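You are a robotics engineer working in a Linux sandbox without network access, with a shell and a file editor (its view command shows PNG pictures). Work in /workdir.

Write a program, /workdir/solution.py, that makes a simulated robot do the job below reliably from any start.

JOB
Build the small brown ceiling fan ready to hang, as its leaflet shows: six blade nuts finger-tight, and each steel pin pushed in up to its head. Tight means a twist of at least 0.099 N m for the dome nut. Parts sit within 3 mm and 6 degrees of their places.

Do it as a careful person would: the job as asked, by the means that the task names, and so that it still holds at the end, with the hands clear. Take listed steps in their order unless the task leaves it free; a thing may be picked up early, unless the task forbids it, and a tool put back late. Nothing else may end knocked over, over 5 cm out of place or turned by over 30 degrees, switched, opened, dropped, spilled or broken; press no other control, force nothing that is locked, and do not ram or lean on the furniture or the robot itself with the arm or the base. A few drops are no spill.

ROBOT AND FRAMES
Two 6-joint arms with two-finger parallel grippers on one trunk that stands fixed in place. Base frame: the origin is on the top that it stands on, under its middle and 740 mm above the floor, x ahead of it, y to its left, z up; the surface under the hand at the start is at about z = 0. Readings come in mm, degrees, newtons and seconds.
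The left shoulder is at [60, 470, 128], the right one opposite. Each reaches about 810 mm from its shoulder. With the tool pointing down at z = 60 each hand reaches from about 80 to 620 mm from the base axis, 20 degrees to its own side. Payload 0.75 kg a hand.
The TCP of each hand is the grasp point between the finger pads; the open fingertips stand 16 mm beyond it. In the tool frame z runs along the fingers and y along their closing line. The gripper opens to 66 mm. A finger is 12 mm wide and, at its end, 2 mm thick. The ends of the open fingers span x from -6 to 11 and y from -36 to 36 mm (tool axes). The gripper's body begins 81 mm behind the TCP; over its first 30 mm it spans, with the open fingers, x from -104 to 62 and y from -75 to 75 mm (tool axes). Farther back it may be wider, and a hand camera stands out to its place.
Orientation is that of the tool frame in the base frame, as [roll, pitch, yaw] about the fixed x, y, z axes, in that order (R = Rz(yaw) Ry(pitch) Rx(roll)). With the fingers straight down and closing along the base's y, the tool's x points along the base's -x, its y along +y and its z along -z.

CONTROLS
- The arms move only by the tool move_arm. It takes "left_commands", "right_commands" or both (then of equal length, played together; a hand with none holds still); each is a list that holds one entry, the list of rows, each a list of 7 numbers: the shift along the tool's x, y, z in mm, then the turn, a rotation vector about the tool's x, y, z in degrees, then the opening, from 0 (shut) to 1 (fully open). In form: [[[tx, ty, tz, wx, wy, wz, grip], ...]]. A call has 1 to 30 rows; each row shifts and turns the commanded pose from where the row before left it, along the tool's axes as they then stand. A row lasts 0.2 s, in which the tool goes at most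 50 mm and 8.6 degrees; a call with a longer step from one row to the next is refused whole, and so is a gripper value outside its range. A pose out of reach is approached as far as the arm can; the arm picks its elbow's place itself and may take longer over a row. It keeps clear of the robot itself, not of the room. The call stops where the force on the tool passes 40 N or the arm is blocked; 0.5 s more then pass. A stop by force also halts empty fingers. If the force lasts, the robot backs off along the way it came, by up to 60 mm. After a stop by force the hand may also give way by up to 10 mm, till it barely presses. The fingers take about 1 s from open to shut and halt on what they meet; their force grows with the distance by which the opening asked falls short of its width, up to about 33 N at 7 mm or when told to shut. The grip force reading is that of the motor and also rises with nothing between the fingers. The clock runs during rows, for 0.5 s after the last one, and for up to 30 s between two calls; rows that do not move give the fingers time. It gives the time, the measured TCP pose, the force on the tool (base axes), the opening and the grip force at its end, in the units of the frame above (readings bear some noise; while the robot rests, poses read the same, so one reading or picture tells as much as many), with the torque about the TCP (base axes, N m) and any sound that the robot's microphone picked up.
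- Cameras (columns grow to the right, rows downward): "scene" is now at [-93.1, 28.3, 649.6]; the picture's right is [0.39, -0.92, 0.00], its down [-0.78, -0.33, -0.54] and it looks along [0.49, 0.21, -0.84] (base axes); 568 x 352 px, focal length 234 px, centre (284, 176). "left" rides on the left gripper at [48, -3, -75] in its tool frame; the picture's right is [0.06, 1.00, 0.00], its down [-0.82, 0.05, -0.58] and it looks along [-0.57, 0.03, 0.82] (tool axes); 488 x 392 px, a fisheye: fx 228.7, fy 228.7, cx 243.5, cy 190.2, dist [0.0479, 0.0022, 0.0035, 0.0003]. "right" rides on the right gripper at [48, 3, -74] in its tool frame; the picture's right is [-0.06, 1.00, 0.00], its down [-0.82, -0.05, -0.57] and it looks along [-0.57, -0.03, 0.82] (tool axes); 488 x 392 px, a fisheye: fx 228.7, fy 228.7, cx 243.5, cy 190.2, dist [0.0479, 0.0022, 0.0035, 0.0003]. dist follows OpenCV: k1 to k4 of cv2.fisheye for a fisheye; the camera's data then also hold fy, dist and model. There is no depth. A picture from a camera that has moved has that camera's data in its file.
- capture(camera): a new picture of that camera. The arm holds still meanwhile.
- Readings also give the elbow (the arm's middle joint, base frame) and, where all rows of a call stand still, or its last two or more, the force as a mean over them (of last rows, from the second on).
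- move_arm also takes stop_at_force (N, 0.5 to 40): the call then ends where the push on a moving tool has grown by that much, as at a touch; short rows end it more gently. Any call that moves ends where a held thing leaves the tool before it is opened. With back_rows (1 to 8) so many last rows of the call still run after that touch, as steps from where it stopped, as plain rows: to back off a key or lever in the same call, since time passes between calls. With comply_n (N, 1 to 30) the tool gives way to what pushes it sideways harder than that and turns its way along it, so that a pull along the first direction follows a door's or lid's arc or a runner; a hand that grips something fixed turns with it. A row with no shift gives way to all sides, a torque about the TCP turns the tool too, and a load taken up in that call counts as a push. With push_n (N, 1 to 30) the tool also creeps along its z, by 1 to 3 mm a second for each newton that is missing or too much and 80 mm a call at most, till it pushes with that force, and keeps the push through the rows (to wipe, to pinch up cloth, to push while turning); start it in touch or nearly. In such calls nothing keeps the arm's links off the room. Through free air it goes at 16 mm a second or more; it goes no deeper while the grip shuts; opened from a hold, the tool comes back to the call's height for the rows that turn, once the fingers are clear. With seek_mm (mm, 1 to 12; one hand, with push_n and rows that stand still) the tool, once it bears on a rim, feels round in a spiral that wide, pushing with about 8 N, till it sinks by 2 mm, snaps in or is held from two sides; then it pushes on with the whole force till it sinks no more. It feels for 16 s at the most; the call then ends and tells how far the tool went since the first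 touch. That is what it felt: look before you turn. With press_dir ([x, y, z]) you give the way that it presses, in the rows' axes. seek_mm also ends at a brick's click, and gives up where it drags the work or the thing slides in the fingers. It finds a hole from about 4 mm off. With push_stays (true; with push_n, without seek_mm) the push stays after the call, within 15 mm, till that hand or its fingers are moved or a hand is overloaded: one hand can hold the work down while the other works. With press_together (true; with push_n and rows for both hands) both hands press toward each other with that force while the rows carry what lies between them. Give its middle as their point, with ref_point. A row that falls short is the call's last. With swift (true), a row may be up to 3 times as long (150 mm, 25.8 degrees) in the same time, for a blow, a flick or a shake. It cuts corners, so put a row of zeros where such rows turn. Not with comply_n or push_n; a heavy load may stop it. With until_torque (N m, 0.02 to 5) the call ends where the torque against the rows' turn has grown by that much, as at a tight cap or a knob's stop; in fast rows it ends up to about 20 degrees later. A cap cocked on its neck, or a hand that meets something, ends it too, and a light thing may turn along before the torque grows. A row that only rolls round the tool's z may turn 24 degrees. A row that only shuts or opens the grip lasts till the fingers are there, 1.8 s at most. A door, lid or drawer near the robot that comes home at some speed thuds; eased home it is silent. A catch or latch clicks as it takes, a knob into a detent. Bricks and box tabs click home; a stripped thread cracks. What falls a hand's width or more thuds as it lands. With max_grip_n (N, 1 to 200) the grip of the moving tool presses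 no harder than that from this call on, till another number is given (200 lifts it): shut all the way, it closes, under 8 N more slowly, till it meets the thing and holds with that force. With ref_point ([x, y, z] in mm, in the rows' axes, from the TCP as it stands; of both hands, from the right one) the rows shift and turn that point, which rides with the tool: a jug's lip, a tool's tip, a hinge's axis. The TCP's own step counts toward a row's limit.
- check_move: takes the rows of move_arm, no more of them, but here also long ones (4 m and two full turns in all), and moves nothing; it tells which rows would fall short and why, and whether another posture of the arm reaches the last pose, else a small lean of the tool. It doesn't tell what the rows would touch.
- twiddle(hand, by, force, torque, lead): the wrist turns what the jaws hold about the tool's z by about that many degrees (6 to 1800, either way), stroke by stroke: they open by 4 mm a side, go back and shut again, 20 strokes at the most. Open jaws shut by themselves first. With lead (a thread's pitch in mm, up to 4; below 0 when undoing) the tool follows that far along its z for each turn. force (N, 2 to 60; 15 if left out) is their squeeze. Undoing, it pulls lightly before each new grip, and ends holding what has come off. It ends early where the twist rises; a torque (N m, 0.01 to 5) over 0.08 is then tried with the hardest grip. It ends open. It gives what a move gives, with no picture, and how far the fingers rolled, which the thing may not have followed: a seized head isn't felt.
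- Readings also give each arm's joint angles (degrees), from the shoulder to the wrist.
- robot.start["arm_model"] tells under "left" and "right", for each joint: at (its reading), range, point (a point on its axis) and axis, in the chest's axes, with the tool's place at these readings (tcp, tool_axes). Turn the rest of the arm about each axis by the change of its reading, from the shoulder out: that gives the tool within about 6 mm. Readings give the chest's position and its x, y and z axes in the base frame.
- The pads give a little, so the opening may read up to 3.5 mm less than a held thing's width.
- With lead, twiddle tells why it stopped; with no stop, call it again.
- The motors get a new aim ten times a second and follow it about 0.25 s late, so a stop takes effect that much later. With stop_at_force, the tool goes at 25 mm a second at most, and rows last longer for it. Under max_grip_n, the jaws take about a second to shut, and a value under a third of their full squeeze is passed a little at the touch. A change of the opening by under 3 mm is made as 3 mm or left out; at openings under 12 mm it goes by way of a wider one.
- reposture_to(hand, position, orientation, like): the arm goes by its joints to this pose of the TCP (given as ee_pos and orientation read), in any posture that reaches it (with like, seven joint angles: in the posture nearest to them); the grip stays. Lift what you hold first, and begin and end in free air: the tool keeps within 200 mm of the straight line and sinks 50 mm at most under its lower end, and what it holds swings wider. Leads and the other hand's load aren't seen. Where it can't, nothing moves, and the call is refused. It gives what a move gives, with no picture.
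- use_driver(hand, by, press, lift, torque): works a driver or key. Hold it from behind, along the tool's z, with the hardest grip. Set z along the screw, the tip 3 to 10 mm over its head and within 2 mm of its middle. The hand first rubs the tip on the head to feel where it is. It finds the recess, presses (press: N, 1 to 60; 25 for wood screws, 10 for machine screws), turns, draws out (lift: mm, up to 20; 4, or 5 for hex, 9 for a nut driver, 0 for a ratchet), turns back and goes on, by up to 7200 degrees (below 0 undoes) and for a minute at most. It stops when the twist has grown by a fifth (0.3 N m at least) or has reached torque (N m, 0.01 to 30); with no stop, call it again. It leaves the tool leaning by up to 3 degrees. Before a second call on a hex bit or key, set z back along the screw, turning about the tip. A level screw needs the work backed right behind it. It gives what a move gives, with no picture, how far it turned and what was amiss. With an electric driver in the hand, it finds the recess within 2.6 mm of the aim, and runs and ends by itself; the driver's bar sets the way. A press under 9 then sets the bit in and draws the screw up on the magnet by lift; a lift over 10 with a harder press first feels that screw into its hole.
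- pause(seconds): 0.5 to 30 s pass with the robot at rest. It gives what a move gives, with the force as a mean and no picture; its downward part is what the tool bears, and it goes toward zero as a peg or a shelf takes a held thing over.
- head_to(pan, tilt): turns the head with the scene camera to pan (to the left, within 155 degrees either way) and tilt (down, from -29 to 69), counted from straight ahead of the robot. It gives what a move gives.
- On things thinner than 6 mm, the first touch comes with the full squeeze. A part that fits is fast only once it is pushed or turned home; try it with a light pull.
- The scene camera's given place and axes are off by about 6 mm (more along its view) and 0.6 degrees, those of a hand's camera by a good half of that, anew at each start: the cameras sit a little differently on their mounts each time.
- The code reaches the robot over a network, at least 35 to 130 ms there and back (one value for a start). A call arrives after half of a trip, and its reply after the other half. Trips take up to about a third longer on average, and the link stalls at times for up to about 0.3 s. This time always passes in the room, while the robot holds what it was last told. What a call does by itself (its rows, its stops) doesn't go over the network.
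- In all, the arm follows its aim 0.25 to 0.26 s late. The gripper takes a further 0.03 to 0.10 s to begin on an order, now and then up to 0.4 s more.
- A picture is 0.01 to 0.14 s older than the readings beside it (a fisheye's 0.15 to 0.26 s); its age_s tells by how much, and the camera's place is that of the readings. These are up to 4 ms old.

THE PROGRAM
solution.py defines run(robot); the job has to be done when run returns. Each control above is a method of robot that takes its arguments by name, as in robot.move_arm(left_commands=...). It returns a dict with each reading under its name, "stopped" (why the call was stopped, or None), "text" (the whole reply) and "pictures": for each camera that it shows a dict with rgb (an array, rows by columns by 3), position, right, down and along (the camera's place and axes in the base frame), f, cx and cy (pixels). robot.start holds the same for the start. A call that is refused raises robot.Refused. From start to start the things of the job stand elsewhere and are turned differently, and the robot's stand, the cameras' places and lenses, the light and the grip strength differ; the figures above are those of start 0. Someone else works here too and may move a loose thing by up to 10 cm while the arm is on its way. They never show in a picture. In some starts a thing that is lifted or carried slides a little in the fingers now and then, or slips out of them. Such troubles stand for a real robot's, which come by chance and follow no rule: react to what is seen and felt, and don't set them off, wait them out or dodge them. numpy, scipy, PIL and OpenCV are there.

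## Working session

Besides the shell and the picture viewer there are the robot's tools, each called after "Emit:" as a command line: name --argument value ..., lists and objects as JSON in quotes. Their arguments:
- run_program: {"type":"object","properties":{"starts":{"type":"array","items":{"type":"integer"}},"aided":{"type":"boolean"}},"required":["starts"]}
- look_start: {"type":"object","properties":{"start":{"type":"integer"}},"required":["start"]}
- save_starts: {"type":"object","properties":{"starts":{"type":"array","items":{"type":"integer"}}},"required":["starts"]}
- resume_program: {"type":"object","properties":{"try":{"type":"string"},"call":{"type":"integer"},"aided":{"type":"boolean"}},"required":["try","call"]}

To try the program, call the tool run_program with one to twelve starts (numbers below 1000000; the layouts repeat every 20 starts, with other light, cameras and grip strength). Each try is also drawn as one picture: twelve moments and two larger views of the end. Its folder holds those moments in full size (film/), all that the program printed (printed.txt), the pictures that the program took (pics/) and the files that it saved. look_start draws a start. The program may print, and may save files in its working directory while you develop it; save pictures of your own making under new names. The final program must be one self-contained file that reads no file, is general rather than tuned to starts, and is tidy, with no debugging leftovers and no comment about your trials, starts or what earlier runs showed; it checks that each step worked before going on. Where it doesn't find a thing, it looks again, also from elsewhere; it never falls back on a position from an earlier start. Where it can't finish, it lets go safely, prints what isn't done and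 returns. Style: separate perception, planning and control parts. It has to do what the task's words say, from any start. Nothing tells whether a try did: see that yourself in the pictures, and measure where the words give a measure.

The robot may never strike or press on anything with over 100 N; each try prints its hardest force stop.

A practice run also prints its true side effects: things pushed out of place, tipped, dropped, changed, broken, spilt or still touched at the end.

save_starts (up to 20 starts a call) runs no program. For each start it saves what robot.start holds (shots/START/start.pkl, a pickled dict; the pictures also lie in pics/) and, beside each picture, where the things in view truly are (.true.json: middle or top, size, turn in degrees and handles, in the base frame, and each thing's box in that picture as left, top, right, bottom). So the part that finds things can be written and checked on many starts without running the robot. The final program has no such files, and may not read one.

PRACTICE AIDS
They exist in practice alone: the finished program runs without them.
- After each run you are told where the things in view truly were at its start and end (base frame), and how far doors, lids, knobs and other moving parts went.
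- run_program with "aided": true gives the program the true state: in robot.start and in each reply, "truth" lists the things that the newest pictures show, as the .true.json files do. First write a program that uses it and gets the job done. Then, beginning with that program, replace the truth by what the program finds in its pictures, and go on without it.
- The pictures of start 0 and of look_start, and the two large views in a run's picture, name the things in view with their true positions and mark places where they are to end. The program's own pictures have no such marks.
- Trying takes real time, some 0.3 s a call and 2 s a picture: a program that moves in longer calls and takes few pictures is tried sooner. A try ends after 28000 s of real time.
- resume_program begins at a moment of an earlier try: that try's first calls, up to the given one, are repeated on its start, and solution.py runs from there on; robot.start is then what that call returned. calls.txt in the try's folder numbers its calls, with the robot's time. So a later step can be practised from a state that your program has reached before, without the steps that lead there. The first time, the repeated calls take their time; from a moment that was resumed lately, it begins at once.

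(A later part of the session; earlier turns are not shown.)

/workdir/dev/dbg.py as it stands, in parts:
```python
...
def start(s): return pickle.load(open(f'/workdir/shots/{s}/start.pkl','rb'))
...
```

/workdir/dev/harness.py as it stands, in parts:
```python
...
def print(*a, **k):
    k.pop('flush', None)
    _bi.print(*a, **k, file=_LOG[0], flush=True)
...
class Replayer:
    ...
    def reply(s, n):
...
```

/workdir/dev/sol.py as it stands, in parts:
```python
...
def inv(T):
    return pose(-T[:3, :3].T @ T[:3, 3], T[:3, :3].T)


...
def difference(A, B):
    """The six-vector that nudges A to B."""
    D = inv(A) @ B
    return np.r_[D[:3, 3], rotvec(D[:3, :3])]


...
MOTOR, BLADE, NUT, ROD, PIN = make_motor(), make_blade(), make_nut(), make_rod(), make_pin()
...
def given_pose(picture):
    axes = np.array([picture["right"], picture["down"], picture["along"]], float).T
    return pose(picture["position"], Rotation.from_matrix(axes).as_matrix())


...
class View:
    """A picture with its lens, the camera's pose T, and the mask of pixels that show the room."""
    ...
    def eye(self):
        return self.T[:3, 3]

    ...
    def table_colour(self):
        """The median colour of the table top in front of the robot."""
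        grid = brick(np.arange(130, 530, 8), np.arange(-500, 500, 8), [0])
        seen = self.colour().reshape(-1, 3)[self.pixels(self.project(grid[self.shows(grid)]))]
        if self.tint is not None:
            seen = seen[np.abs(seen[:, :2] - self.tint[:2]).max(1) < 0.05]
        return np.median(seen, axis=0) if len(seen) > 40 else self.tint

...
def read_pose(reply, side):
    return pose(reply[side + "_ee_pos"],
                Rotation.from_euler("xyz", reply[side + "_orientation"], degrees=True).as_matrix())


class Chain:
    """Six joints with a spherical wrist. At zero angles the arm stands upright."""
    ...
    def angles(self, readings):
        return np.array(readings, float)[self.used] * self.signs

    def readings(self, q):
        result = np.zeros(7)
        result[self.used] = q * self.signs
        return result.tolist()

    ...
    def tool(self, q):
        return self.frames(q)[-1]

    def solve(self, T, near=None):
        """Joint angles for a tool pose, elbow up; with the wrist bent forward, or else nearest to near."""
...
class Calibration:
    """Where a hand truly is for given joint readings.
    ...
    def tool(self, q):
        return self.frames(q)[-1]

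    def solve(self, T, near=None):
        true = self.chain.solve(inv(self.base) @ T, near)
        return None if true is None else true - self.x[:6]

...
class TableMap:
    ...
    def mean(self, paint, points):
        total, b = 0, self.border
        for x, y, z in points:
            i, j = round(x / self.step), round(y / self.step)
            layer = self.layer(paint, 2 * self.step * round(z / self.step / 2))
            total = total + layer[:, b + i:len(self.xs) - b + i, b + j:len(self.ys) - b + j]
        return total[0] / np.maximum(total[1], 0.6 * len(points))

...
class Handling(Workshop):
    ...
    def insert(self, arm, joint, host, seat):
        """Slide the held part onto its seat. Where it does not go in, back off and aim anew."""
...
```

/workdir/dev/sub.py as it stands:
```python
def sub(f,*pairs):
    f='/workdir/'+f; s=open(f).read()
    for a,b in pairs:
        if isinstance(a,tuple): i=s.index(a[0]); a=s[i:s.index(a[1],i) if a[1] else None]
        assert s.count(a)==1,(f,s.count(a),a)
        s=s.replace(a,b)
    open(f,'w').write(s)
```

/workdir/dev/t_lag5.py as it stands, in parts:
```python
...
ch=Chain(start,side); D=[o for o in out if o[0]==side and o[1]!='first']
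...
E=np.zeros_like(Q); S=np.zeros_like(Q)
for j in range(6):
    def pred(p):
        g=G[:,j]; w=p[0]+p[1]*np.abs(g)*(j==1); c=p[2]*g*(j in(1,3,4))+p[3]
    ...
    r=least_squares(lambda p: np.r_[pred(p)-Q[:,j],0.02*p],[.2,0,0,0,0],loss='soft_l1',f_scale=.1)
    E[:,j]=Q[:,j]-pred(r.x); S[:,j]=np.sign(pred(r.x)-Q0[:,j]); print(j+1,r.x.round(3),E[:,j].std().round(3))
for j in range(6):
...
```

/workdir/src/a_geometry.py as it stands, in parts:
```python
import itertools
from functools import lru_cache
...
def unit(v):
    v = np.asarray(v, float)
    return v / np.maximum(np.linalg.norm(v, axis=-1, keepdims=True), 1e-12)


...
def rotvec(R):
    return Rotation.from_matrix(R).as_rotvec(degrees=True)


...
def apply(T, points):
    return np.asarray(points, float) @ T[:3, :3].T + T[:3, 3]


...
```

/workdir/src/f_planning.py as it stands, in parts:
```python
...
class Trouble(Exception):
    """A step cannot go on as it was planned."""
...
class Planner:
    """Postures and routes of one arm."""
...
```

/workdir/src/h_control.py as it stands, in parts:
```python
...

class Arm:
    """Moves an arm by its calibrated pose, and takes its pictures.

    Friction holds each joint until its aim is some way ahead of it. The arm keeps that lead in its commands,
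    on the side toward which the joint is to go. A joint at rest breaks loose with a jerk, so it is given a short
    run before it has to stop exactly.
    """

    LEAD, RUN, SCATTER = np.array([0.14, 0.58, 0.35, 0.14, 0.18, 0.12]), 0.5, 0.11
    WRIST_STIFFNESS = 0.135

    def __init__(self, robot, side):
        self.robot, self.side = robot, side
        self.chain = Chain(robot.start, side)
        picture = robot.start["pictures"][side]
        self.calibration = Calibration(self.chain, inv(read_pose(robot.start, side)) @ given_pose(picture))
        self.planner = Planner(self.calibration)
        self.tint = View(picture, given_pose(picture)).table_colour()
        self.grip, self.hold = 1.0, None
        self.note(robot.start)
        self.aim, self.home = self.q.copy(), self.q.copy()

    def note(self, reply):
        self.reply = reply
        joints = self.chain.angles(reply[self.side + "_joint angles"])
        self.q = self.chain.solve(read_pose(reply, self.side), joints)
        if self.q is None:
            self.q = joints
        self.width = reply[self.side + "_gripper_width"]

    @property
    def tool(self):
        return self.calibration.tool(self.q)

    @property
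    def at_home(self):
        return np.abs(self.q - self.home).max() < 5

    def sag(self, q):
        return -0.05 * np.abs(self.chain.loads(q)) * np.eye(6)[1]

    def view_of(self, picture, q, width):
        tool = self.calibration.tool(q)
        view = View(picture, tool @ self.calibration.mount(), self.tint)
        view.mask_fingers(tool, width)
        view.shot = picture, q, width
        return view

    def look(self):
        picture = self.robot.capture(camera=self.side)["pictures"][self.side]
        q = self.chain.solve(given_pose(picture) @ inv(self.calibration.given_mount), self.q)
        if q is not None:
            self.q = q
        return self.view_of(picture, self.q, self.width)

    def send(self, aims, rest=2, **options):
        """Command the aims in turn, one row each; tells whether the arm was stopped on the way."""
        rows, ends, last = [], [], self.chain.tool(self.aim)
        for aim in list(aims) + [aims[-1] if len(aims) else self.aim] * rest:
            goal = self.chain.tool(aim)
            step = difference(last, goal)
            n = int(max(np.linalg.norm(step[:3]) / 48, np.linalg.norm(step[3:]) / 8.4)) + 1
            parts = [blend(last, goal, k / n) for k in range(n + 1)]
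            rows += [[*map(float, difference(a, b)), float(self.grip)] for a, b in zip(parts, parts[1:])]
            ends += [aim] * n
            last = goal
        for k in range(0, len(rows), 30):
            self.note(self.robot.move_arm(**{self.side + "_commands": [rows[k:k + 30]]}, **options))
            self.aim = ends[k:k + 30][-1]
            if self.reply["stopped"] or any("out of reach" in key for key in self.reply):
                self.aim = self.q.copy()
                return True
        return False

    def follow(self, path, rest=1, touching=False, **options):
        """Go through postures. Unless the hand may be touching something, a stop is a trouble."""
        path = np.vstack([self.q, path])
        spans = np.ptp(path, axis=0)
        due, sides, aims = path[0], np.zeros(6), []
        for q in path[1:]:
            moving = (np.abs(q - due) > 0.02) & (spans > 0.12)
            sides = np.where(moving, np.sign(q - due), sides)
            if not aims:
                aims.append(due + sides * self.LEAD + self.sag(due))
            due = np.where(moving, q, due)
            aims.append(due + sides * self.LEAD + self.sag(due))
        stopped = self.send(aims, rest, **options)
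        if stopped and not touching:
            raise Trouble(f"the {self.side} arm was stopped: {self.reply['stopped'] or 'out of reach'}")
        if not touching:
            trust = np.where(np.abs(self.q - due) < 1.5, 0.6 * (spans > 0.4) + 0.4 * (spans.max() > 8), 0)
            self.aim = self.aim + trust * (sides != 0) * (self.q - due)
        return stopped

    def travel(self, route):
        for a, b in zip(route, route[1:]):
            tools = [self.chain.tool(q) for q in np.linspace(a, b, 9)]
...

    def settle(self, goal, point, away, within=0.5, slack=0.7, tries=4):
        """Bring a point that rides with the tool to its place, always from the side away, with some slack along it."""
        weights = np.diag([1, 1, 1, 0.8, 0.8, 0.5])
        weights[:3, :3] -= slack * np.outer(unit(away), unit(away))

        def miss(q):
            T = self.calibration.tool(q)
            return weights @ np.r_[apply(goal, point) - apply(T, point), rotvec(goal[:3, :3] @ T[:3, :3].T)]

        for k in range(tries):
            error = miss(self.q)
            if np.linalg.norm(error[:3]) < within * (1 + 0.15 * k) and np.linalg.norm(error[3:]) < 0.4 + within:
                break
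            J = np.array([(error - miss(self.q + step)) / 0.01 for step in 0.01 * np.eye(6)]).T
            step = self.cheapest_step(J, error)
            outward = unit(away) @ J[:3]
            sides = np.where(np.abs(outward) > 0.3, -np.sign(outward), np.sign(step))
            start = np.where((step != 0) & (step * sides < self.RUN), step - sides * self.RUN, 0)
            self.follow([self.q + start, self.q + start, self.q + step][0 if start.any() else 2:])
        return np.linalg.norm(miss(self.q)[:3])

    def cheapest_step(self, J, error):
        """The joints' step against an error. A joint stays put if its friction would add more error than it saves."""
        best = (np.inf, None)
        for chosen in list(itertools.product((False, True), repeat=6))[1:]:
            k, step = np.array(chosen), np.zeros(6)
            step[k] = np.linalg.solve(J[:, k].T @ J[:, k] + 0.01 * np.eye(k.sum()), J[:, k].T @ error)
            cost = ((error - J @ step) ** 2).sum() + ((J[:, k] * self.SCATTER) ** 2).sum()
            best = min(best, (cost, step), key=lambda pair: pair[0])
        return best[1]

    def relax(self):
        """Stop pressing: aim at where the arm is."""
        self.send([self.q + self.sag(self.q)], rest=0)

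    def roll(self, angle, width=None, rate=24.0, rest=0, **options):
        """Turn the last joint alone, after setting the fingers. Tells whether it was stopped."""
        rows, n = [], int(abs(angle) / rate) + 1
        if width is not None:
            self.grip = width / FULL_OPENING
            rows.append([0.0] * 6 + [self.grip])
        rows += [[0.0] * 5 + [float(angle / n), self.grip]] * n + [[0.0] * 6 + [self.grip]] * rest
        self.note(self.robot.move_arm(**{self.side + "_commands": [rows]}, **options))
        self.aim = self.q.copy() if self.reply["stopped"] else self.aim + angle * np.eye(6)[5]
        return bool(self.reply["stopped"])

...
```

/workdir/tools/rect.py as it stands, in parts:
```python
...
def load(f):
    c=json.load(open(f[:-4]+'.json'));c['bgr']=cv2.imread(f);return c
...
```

```bash
cd /workdir; export OPENBLAS_NUM_THREADS=1; python - <<'EOF'
import sys; sys.path.insert(0,'dev')
from sol import *
import pickle
np.set_printoptions(precision=2, suppress=True, linewidth=200)
for s in (0,3,8):
    L=pickle.load(open(f'runs/026_start{s}/log.pkl','rb')); ch=Chain(L['start'],'left'); D=[];X=[]
    for n,v in L.items():
        if n=='start' or v[0]!='move_arm' or 'left_commands' not in v[1]: continue
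        r=v[2]; j=ch.angles(r['left_joint angles']); q=ch.solve(read_pose(r,'left'),j)
        D.append(q-j); X.append(difference(ch.tool(j),read_pose(r,'left')))
    D=np.array(D);X=np.array(X); print(s,len(D),'q-j mean',D.mean(0),'sd',D.std(0),'cart',X.mean(0),X.std(0))
    # camera pose in pictures vs last reading
    C=[];Cj=[]; m=inv(read_pose(L['start'],'left'))@given_pose(L['start']['pictures']['left'])
    for n,v in L.items():
        if n!='start' and v[0]=='capture' and v[1]['camera']=='left' and L.get(n-1,[0])[0]=='move_arm':
            T=given_pose(v[2]['pictures']['left']); r=L[n-1][2]
            C.append(difference(read_pose(r,'left'),T@inv(m))); Cj.append(difference(ch.tool(ch.angles(r['left_joint angles'])),T@inv(m)))
    print('  cam vs pose',np.mean(C,0),np.std(C,0),'cam vs joints',np.mean(Cj,0),np.std(Cj,0), [k for k in v[2] if 'left' in k][:3] if v[0]=='capture' else '')
out=pickle.load(open('runs/027_start3/out.pkl','rb')); ch=Chain(L['start'],'left')
for tag in ('rep0','n4r1+','creep'):
    a=np.array(out[tag]); print(tag, np.array([difference(ch.tool(ch.angles(r[12:19])),read_pose({'left_ee_pos':r[:3],'left_orientation':r[3:6]},'left')) for r in a[:14]]).T)
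EOF
```

```text
0 226 q-j mean [ 0.    0.   -0.    0.01  0.01 -0.01] sd [0.04 0.04 0.05 0.05 0.07 0.05] cart [-0.09 -0.01 -0.01  0.   -0.05 -0.01] [0.2  0.24 0.25 0.05 0.05 0.05]
  cam vs pose [-0.14 -0.54 -0.3   0.08 -0.1   0.01] [0.62 0.44 0.21 0.08 0.09 0.05] cam vs joints [-0.19 -0.55 -0.36  0.07 -0.14 -0.01] [0.66 0.48 0.28 0.08 0.08 0.06] 
3 270 q-j mean [ 0.    0.01  0.03 -0.   -0.04  0.01] sd [0.03 0.05 0.06 0.06 0.06 0.06] cart [-0.01  0.02  0.16  0.   -0.04  0.  ] [0.23 0.22 0.26 0.06 0.05 0.05]
  cam vs pose [ 0.16 -0.48 -0.57  0.06 -0.09 -0.05] [0.72 0.53 0.26 0.07 0.06 0.05] cam vs joints [ 0.17 -0.46 -0.39  0.07 -0.13 -0.05] [0.79 0.52 0.37 0.08 0.06 0.06] 
8 283 q-j mean [ 0.    0.   -0.    0.    0.02  0.01] sd [0.04 0.05 0.07 0.05 0.06 0.06] cart [-0.1  -0.02 -0.01  0.   -0.04  0.01] [0.22 0.25 0.29 0.05 0.05 0.05]
  cam vs pose [ 0.63  0.36  0.15  0.01 -0.03 -0.05] [0.31 0.37 0.18 0.03 0.04 0.05] cam vs joints [ 0.47  0.35  0.12  0.01 -0.07 -0.04] [0.35 0.43 0.29 0.05 0.05 0.05] 
rep0 [[-0.09 -0.05  0.1  -0.25  0.17  0.02  0.03  0.14 -0.18  0.    0.05 -0.2 ]
 [ 0.09  0.12 -0.09  0.2  -0.48 -0.2  -0.16  0.1   0.15 -0.13  0.26 -0.12]
 [-0.22 -0.44  0.35  0.09  0.1  -0.38 -0.06  0.02 -0.29  0.51 -0.06  0.05]
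 [ 0.01  0.11  0.    0.07  0.04  0.07  0.04 -0.03 -0.   -0.07 -0.07 -0.07]
 [-0.03 -0.03  0.04 -0.03  0.04 -0.03 -0.1  -0.02 -0.1  -0.03 -0.03 -0.03]
 [ 0.05  0.02 -0.01 -0.04  0.08 -0.04  0.05  0.05 -0.04 -0.01 -0.01 -0.01]]
n4r1+ [[ 0.02 -0.19 -0.09 -0.08 -0.09 -0.09  0.04 -0.19 -0.41  0.11 -0.12 -0.35  0.11 -0.13]
 [-0.18  0.31 -0.11  0.23  0.25 -0.12 -0.22 -0.09 -0.04  0.1   0.07  0.04  0.1  -0.01]
 [ 0.06 -0.17 -0.21  0.44  0.55  0.32  0.15  0.05  0.35  0.24  0.11  0.12  0.36  0.01]
 [-0.04  0.03 -0.04 -0.08 -0.08 -0.01  0.03 -0.02 -0.01  0.03 -0.01  0.02 -0.05  0.03]
 [ 0.03 -0.04 -0.04 -0.04  0.03 -0.04 -0.04 -0.04 -0.04 -0.04 -0.04 -0.04  0.03 -0.04]
 [-0.01 -0.01  0.02  0.06  0.    0.03  0.02  0.    0.03  0.02  0.03  0.06 -0.04  0.02]]
creep [[ 0.1   0.14  0.1   0.14  0.14 -0.14 -0.1  -0.19 -0.18 -0.09  0.1  -0.23 -0.19  0.02]
 [ 0.26  0.16  0.16  0.16  0.16  0.13  0.13  0.21  0.24 -0.04  0.07  0.16  0.26  0.52]
 [-0.2  -0.11 -0.2  -0.11 -0.11 -0.18 -0.09 -0.02 -0.45  0.16  0.31  0.05  0.15 -0.04]
 [-0.07 -0.07 -0.07 -0.03 -0.03  0.04  0.04 -0.03  0.01 -0.06 -0.06  0.01  0.01 -0.06]
 [-0.03 -0.03 -0.03 -0.03 -0.03 -0.07 -0.07 -0.07 -0.07 -0.    0.03 -0.1  -0.1  -0.03]
 [-0.01 -0.01 -0.01  0.08  0.08  0.02  0.02 -0.04  0.02  0.05  0.06  0.06  0.06  0.06]]
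```

```bash
cd /workdir; export OPENBLAS_NUM_THREADS=1; grep -v "^detect" runs/026_start8/log.txt | sed -n '/take left nut(466,77/,/@164/p' | cut -c1-150 | grep -v "^> s\(crew\|tart\)" | head -32; python - <<'EOF'
import sys; sys.path.insert(0,'dev')
from sol import *
import pickle
np.set_printoptions(precision=2, suppress=True, linewidth=200)
for s in (0,3,8):
    L=pickle.load(open(f'runs/026_start{s}/log.pkl','rb')); ch=Chain(L['start'],'left')
    C=[];T0=[]; m=inv(read_pose(L['start'],'left'))@given_pose(L['start']['pictures']['left'])
    for n,v in L.items():
        if n!='start' and v[0]=='capture' and v[1]['camera']=='left' and L.get(n-1,[0])[0]=='move_arm':
            T=given_pose(v[2]['pictures']['left']); r=L[n-1][2]; P=read_pose(r,'left')
            C.append(np.r_[(T@inv(m)-P)[:3,3],P[:3,:3].T@(T@inv(m)-P)[:3,3]]); keys=list(v[2]); T0.append(P)
    C=np.array(C); print(s,'base',C.mean(0)[:3],C.std(0)[:3],'tool',C.mean(0)[3:],C.std(0)[3:])
    A=np.vstack([np.c_[np.eye(3),P[:3,:3]] for P in T0]); x=np.linalg.lstsq(A,C[:,:3].ravel(),rcond=None)[0]; print('  fit base+tool',x,(A@x-C[:,:3].ravel()).std())
print(keys)
L=pickle.load(open(f'runs/026_start8/log.pkl','rb'))
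for n in (138,139,140): r=L[n][2]; print(n,L[n][0],r.get('left_ee_pos'),r.get('left_gripper_width'),r.get('t'), len(L[n][1].get('left_commands',[[]])[0]))
EOF
```

```text
> take left nut(466,77,7) lean0/h93  @111
   #114 see_loose s0.83 n81 c0.78  moved(tool axes) [ 0.12  0.26  0.1   0.21  0.07 -5.65]
   settle 4 calls -> 2.08
   #124 see_held s0.88 n55 c0.61  moved(tool axes) [-0.44  0.22 -0.35  0.24 -0.59 -0.11]
   @124 held tool [470.87  72.99  69.76] width 12.6 gripF 8.4 F [-1.1, 0.3, -2.0] Tq [-0.06, -0.07, 0.04] lag [-0.01 -1.33  0.12 -0.03  0.05  0.08]
     hold [-4.12  0.19  4.08  0.24 -1.39 -0.11]
> align left motor(332,152,68)  [ 0.  0. 34.]  @124
   #127 see_held s0.73 n53 c0.60  moved(tool axes) [-0.39  0.    0.39  0.12  0.15  0.39]
   #127 see_held+far s0.74 n55 c0.64  moved(tool axes) [-2.09 -0.24  2.54 -0.13  1.49  1.11]
   #127 see_fan s0.88 n468 c0.43  moved(tool axes) [-0.05  0.46  0.03 -0.02 -0.07  0.08]
   settle 1 calls -> 0.32
> advance left  [0. 0. 1.] 6.10  @130
trouble: the nut is not where it was
> withdraw left  @131
> search nut [263.15 169.05  92.31]  @134
   #140 move_arm: heard: thud | stopped in row 9 (left hand): the held thing left the tool; the commanded pose is now the measured one
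trouble: the left arm was stopped: stopped in row 9 (left hand): the held thing left the tool; the commanded pose is now the measured one
> withdraw left  @140
> take left nut(501,167,7) lean0/h-148  @142
   #144 see_loose s0.74 n82 c0.79  moved(tool axes) [ 0.56 -0.3   0.25 -0.04 -0.24  2.27]
   settle 4 calls -> 1.51
   #154 see_held s0.84 n53 c0.74  moved(tool axes) [-1.85 -0.27 -0.64 -0.28  0.63  0.2 ]
   @154 held tool [498.06 170.18  55.87] width 12.5 gripF 10.7 F [1.0, -1.6, -2.7] Tq [-0.06, -0.11, 0.0] lag [-0.13 -1.63  0.    0.29 -0.18 -0.07]
     hold [-0.35 -0.25 -1.18 -0.28  1.06  0.19]
     truth dome nut [303.0, 201.0, 80.0] yaw 65.0 tilt 142
> align left motor(331,152,68)  [ 0.  0. 34.]  @154
   #157 see_held s0.73 n52 c0.58  moved(tool axes) [ 0.16 -0.03  0.02  0.03  0.24 -0.48]
   #157 see_held+far s0.75 n55 c0.45  moved(tool axes) [-5.52 -0.18  3.79 -0.65 29.48 -0.11]
   #157 see_fan s0.89 n476 c0.41  moved(tool axes) [-0.33 -0.23  0.01  0.   -0.06  0.32]
   settle 4 calls -> 0.44
> advance left  [0. 0. 1.] 6.10  @163
< advance 8.30
0 base [-0.58  0.41  0.24] [0.46 0.47 0.17] tool [-0.14 -0.54 -0.3 ] [0.62 0.44 0.21]
  fit base+tool [-0.55  0.41 -1.1  -0.38 -0.51 -1.34] 0.1637228708131521
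3 base [-0.6   0.7   0.14] [0.41 0.59 0.25] tool [ 0.16 -0.48 -0.57] [0.72 0.53 0.26]
  fit base+tool [-0.43  0.54 -1.2  -0.56 -0.45 -1.35] 0.16971016661446328
8 base [ 0.39 -0.34 -0.25] [0.47 0.47 0.18] tool [0.63 0.36 0.15] [0.31 0.37 0.18]
  fit base+tool [ 0.37 -0.3  -0.98  0.37  0.35 -0.82] 0.16108676873131714
['stopped', 'text', 'taken', 'truth', 'pictures']
138 move_arm [325.8, 184.0, 167.4] 6.1 253.0 3
139 capture None None None 0
140 move_arm [324.0, 249.5, 179.8] 0.0 256.0 20
```

```bash
cd /workdir; export OPENBLAS_NUM_THREADS=1; timeout 200 python - <<'EOF'
src=open('dev/t_lag5.py').read().split("for j in range(6):\n    m=(S[:-1")[0].replace("print(j+1,r.x.round(3),E[:,j].std().round(3))","pass")
exec(src)
TA=np.array([ch.tool(a) for a in A]); TB=np.array([ch.tool(a+e) for a,e in zip(A,E)])
per=np.exp(np.linspace(np.log(.8),np.log(6),3000))
res=[]
for d in np.arange(-230,20,0.5):
    P=TA[:,:3,3]+d*TA[:,:3,2]; X=TB[:,:3,3]+d*TB[:,:3,2]-P
    s=sum(np.abs(np.exp(2j*np.pi*P[None,:,j]/per[::2,None])@X[:,j])**2/len(X)/X[:,j].var() for j in range(2))
    res.append((s.max().round(1),d,per[::2][s.argmax()].round(3)))
print(sorted(res)[-4:])
qa=Rotation.from_matrix(TA[:,:3,:3]).as_quat(); qb=Rotation.from_matrix(TB[:,:3,:3]).as_quat(); qb*=np.sign((qa*qb).sum(1))[:,None]
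per=np.exp(np.linspace(np.log(.001),np.log(.03),20000))
for j in range(4):
    X=(qb-qa)[:,j]; s=np.abs(np.exp(2j*np.pi*qa[None,:,j]/per[:,None])@X)**2/len(X)/X.var(); print(j,s.max().round(1),per[s.argmax()])
EOF
```

```text
[(np.float64(13.7), np.float64(-194.0), np.float64(0.89)), (np.float64(13.8), np.float64(-45.0), np.float64(1.042)), (np.float64(13.9), np.float64(-4.5), np.float64(1.142)), (np.float64(14.4), np.float64(-185.0), np.float64(1.24))]
0 8.9 0.003116582353150815
1 8.8 0.0057948891978990644
2 6.8 0.0018832414778003795
3 7.6 0.0014739206477383472
```

```bash
cd /workdir; cat > /tmp/e1.py <<'EOF'
exec(open('dev/sub.py').read())
s=open('src/h_control.py').read()
a=s.index('class Arm:'); b=s.index('    def note(self, reply):')
s=s[:a]+'''class Arm:
    """Moves an arm by its calibrated pose, and takes its pictures.

    Weight and friction hold each joint until its aim is some way ahead of it. The arm keeps that lead in its commands,
    on the side toward which the joint is to go. What its model lacks, as under a load, it learns as a bias.
    """

    FRICTION, FRICTION_PER_NM = np.array([0.14, 0.22, 0.42, 0.15, 0.21, 0.18]), np.array([0, 0.06, 0, 0, 0, 0])
    SAG, SAG_PER_NM = np.array([0, 0.18, 0, 0, 0, 0]), np.array([0, 0.09, 0.1, 0.6, 0.33, 0])
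    SCATTER, WRIST_STIFFNESS = 0.14, 0.135

    def __init__(self, robot, side):
        self.robot, self.side = robot, side
        self.chain = Chain(robot.start, side)
        picture = robot.start["pictures"][side]
        self.calibration = Calibration(self.chain, inv(read_pose(robot.start, side)) @ given_pose(picture))
        self.planner = Planner(self.calibration)
        self.tint = View(picture, given_pose(picture)).table_colour()
        self.grip = 1.0
        self.carry(None)
        self.note(robot.start)
        self.guess_aim()
        self.home = self.q.copy()

    def carry(self, hold):
        self.hold, self.bias = hold, np.zeros(6)
        self.doubt = np.full(6, 0.1 if hold is None else 0.5 if hold.thing.kind is ROD else 0.15) ** 2

'''+s[b:]
a=s.index('    def sag(self, q):'); b=s.index('    def view_of(')
s=s[:a]+'''    def lead(self, q, sides=0):
        loads = self.chain.loads(q)
        friction = self.FRICTION + self.FRICTION_PER_NM * np.abs(loads)
        return sides * friction - self.SAG - self.SAG_PER_NM * loads + self.bias

    def guess_aim(self):
        """The robot has set the aim itself, to where the arm was."""
        self.aim, self.sure = self.q + np.clip(0, self.lead(self.q, -1), self.lead(self.q, 1)), False

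    def fix_aim(self):
        """Give the guessed aim as a pose, so that the steps of later rows add to a known one."""
        T = self.chain.tool(self.aim)
        angles = Rotation.from_matrix(T[:3, :3]).as_euler("xyz", degrees=True)
        with contextlib.suppress(self.robot.Refused):
            self.note(self.robot.reposture_to(hand=self.side, position=T[:3, 3].tolist(), orientation=angles.tolist(),
                                              like=self.chain.readings(self.aim)))
            self.sure = not self.reply["stopped"]

'''+s[b:]
a=s.index('    def settle('); b=s.index('    def cheapest_step(')
s=s[:a]+'''    def settle(self, goal, point, away, within=0.5, slack=0.7, tries=7):
        """Bring a point that rides with the tool to its place, with some slack along the way away from it."""
        weights = np.diag([1, 1, 1, 0.8, 0.8, 0.5])
        weights[:3, :3] -= slack * np.outer(unit(away), unit(away))

        def miss(q):
            T = self.calibration.tool(q)
            return weights @ np.r_[apply(goal, point) - apply(T, point), rotvec(goal[:3, :3] @ T[:3, :3].T)]

        for k in range(tries):
            error = miss(self.q)
            off = np.linalg.norm(error[:3])
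            if off < within * (1 + 0.15 * k) and np.linalg.norm(error[3:]) < 0.4 + within:
                break
            if k > 1 and off > 3.5:
                raise Trouble(f"the {self.side} hand is held back")
            J = np.array([(error - miss(self.q + step)) / 0.01 for step in 0.01 * np.eye(6)]).T
            self.follow([self.q + self.cheapest_step(J, error)])
        return np.linalg.norm(miss(self.q)[:3])

'''+s[b:]
open('src/h_control.py','w').write(s)
sub('src/h_control.py',
('''        picture = self.robot.capture(camera=self.side)["pictures"][self.side]
        q = self.chain.solve(given_pose(picture) @ inv(self.calibration.given_mount), self.q)
        if q is not None:
            self.q = q
        return self.view_of(picture, self.q, self.width)''','''        return self.view_of(self.robot.capture(camera=self.side)["pictures"][self.side], self.q, self.width)'''),
('''                self.aim = self.q.copy()
                return True''','''                self.guess_aim()
                return True'''),
('''                aims.append(due + sides * self.LEAD + self.sag(due))
            due = np.where(moving, q, due)
            aims.append(due + sides * self.LEAD + self.sag(due))''','''                aims.append(due + self.lead(due, sides))
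            due = np.where(moving, q, due)
            aims.append(due + self.lead(due, sides))'''),
('''            trust = np.where(np.abs(self.q - due) < 1.5, 0.6 * (spans > 0.4) + 0.4 * (spans.max() > 8), 0)
            self.aim = self.aim + trust * (sides != 0) * (self.q - due)
        return stopped

    def travel(self, route):
''','''            self.learn(due - self.q, spans)
        return stopped

    def learn(self, short, spans):
        """Adjust the bias of the joints that moved by how far they fell short."""
        moved_, noise = spans > 0.25, (1.2 * self.SCATTER) ** 2
        self.doubt = self.doubt + 0.02 ** 2 + min(0.002 * spans.max(), 0.1) ** 2
        self.doubt = np.where(moved_, np.maximum(self.doubt, short ** 2 / 6 - noise), self.doubt)
        gain = moved_ * self.doubt / (self.doubt + noise)
        self.bias, self.doubt = np.clip(self.bias + gain * short, -1.5, 1.5), (1 - gain) * self.doubt

    def travel(self, route):
        if not self.sure:
            self.fix_aim()
'''),
('self.send([self.q + self.sag(self.q)], rest=0)','self.send([self.q + self.lead(self.q)], rest=0)'),
('''        self.aim = self.q.copy() if self.reply["stopped"] else self.aim + angle * np.eye(6)[5]
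''','''        self.aim = self.aim + angle * np.eye(6)[5]
        if self.reply["stopped"]:
            self.guess_aim()
'''),
)
s=open('src/a_geometry.py').read(); print(s[:900])
s=s.replace('import itertools','import contextlib\nimport itertools'); open('src/a_geometry.py','w').write(s)
EOF
python /tmp/e1.py; grep -n "hold = \|\.hold=" src/*.py; grep -n -A7 "^def pointing\|^def spread\|^def swing" src/a_geometry.py; sed -n '/^def hand_skin/,/def length/p' src/f_planning.py; cat dev/t_dry.py
```

```text
import itertools
from functools import lru_cache

import cv2
import numpy as np
from scipy.spatial import ConvexHull
from scipy.spatial.distance import cdist
from scipy.spatial.transform import Rotation

# ======================================================================================
# Geometry: poses are 4 x 4 matrices, lengths are in mm and angles in degrees
# ======================================================================================

EX, EY, EZ = np.eye(3)


def unit(v):
    v = np.asarray(v, float)
    return v / np.maximum(np.linalg.norm(v, axis=-1, keepdims=True), 1e-12)


def rot(vector):
    return Rotation.from_rotvec(np.array(vector, float), degrees=True).as_matrix()


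def rotvec(R):
    return Rotation.from_matrix(R).as_rotvec(degrees=True)


def pose(p=(0, 0, 0), R=None):
    T = np.eye(4)
    T[:3, 3] = p
    if R is not None:
        T[:3, :3] = R
    re
src/j_handling.py:78:        hold = arm.hold
src/j_handling.py:126:        arm.hold = Hold(thing, grasp, inv(arm.tool) @ thing.T, width)
src/j_handling.py:207:        hold = arm.hold
src/j_handling.py:210:        arm.hold = None
src/j_handling.py:222:                arm.hold = None
src/k_job.py:215:        arm.hold = None
87:def swing(a, b):
88-    """The smallest rotation that takes direction a to direction b."""
89-    return rot(unit(np.cross(a, b)) * angle_between(a, b))
90-
91-
92-def blend(A, B, s):
93-    R = A[:3, :3] @ rot(s * rotvec(A[:3, :3].T @ B[:3, :3]))
94-    return pose((1 - s) * A[:3, 3] + s * B[:3, 3], R)
--
103:def spread(sigmas, frame=None, thing=None):
104-    """Covariance of the pose of a thing that may shift and turn along the axes of a frame."""
105-    A = np.eye(6) if frame is None else carried(inv(thing) @ frame)
106-    return A @ np.diag(np.square(sigmas)) @ A.T
107-
108-
109-def tilt_of(T):
110-    return angle_between(T[:3, 2], EZ)
--
117:def pointing(yaw=0.0, lean=0.0):
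118-    """Tool attitude: fingers down, then leaning forward along the heading yaw."""
119-    return rot(yaw * EZ) @ rot(-lean * EY) @ np.diag([-1.0, 1.0, -1.0])
120-
121-
122-class Mesh:
123-    """A shape as triangles (to hide things) and edges (to be sought in pictures).
124-
def hand_skin(width):
    """Points on the hand, and margins for them that grow with their distance from the fingertips."""
    finger = FINGER_SKIN + (0, width / 2, 0)
    points = np.vstack([finger, finger * (1, -1, 1), BODY_SKIN])
    return points, 0.6 + 0.045 * (FINGERTIP - points[:, 2])


class Planner:
    """Postures and routes of one arm."""

    REACH = np.array([7.5, 7.5, 6.0, 3.5, 3.5, 3.0])

    def __init__(self, calibration):
        self.calibration, self.chain = calibration, calibration.chain
        self.limits = self.chain.limits + (6, -6)
        self.limits[2], self.limits[4, 0] = (24, 150), 14
        self.random = np.random.default_rng(0)

    def posture(self, T):
        q = self.calibration.solve(T)
        if q is None or (q < self.limits[:, 0]).any() or (q > self.limits[:, 1]).any():
            return None
        return q if np.hypot(*(T[:2, 3] - self.chain.shoulder[:2])) > 160 else None

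    def strain(self, q):
        """A cost for postures near the joints' limits."""
        room = np.minimum(q - self.limits[:, 0], self.limits[:, 1] - q)
        return float((ramp(room, 25, 0) ** 2).sum())

    def gap(self, q, obstacles, width, load=None, table=True):
        """Free distance round the arm; load holds the points of what it carries, in the tool's axes."""
        frames = self.calibration.frames(q)
        shoulder, elbow, wrist = (frames[k][:3, 3] for k in (1, 2, 4))
        links = np.vstack([np.linspace(shoulder, elbow, 7)[4:], np.linspace(elbow, wrist, 9)])
        points, margins = hand_skin(width)
        if load is not None:
            points, margins = np.vstack([points, load]), np.r_[margins, np.zeros(len(load))]
        points, margins = np.vstack([apply(frames[-1], points), links]), np.r_[margins, np.full(len(links), 52)]
        return obstacles.gap(points, margins, table=table)

    def least_gap(self, poses, obstacles, width, load=None):
        """The least distance to things along straight lines through the poses; below zero if there is no way."""
        least, last = 30.0, None
        for A, B in zip(poses, poses[1:] or poses):
            for s in np.linspace(0, 1, int(distance(A, B) / 12) + 2):
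                q = self.posture(blend(A, B, s))
                if q is None or last is not None and np.abs(q - last).max() > 25:
                    return -99.0
                least, last = min(least, self.gap(q, obstacles, width, load, table=False)), q
                if least < 0:
                    return least
        return least

    def length(self, a, b):
exec(open('/workdir/dev/dbg.py').read())
exec(open('/workdir/dev/why.py').read())
import builtins; print=builtins.print
def lean(T): return angle_between(T[:3,2],-EZ)
class Dry(Assembly):
    def move(s,arm,q,extra=()):
        obstacles = s.room.obstacles([arm.hold and arm.hold.thing], extra)
        arm.width=arm.hold.width if arm.hold else arm.grip*66
        r=arm.planner.route(arm.q,q,obstacles,arm.width,arm.hold and arm.hold.skin); arm.q=q
    def take(s,arm,thing,stance):
        g=stance.grasp; arm.grip=g.opening/66; s.go_to(arm,moved(stance.tool,stance.back)); thing.T=stance.T
        arm.hold=Hold(thing,g,inv(g.T),g.width); arm.q=arm.planner.posture(moved(stance.tool,stance.way))
        s.out.append('%s:%s(%d,%d)l%d/h%d c%.1f'%(arm.side[0],thing.kind.name[:4],*thing.middle[:2],lean(stance.tool),heading(-stance.tool[:3,0]),stance.cost+g.cost))
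    def put(s,arm,stance):
        s.go_to(arm,moved(stance.tool,stance.way)); arm.hold.thing.T=stance.T; s.out.append('->put(%d,%d)'%tuple(arm.hold.thing.middle[:2])); arm.hold=None
        arm.q=arm.planner.posture(moved(stance.tool,stance.back))
    def call_right_arm(s): s.go_home(s.left)
    def find_holes(s,rod): rod.T=shift(*rod.T[:3,3])
    def mount(s,joint):
        arm,host=s.left,s.host_of(joint); seat=s.fetch(joint,host); thing=arm.hold.thing
        s.go_to(arm,host.T@pose(joint.peek)@seat@inv(arm.hold.T)); tool=host.T@seat@inv(arm.hold.T)
        s.out.append('->l%d/h%d q%s\n   '%(lean(tool),heading(-tool[:3,0]),arm.planner.posture(tool).round().astype(int)) if joint.kind is not NUT else ';')
        arm.hold=None; s.seat(joint,thing); arm.q=arm.planner.posture(tool@shift(z=-APPROACH))
        if joint.side:
            arm.look=lambda:1; arm.width=arm.grip*66; tg=apply(host.T @ joint.seat, (0, 0, 12)); ok=s.look_at(arm,tg,130,ranked(*joint.side)); s.out.append('see %s l%d/h%d d%d\n   '%(ok,lean(arm.tool),heading(-arm.tool[:3,0]),np.linalg.norm((arm.tool@arm.calibration.mount())[:3,3]-tg)))
    screw_on=mount
    def survey(s): pass
    def check_blade(s,j): pass
    def persist(s,step,*a,**k): return step(*a)
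def dry(run,verbose=True):
    job=ck(run); job.__class__=Dry; job.out=[]; job.open_joints=[j for j,_ in BLADE_JOINTS]; t0=time.process_time()
    try: job.build(); res='OK'
    except Trouble as e: res='FAIL '+str(e)
    print(run,res,'cpu %.0f'%(time.process_time()-t0),'parks',[job.out[i-1].split('l')[0] if 0 else job.out[i-1][:6] for i,o in enumerate(job.out) if 'put' in o])
    if verbose: print('   ',' '.join(job.out))
    return job
if __name__=='__main__':
    for s in sys.argv[2:]: dry(s if '_' in s else ('025' if int(s)>9 or s=='4' else '024')+'_start'+s,sys.argv[1]=='v')
```

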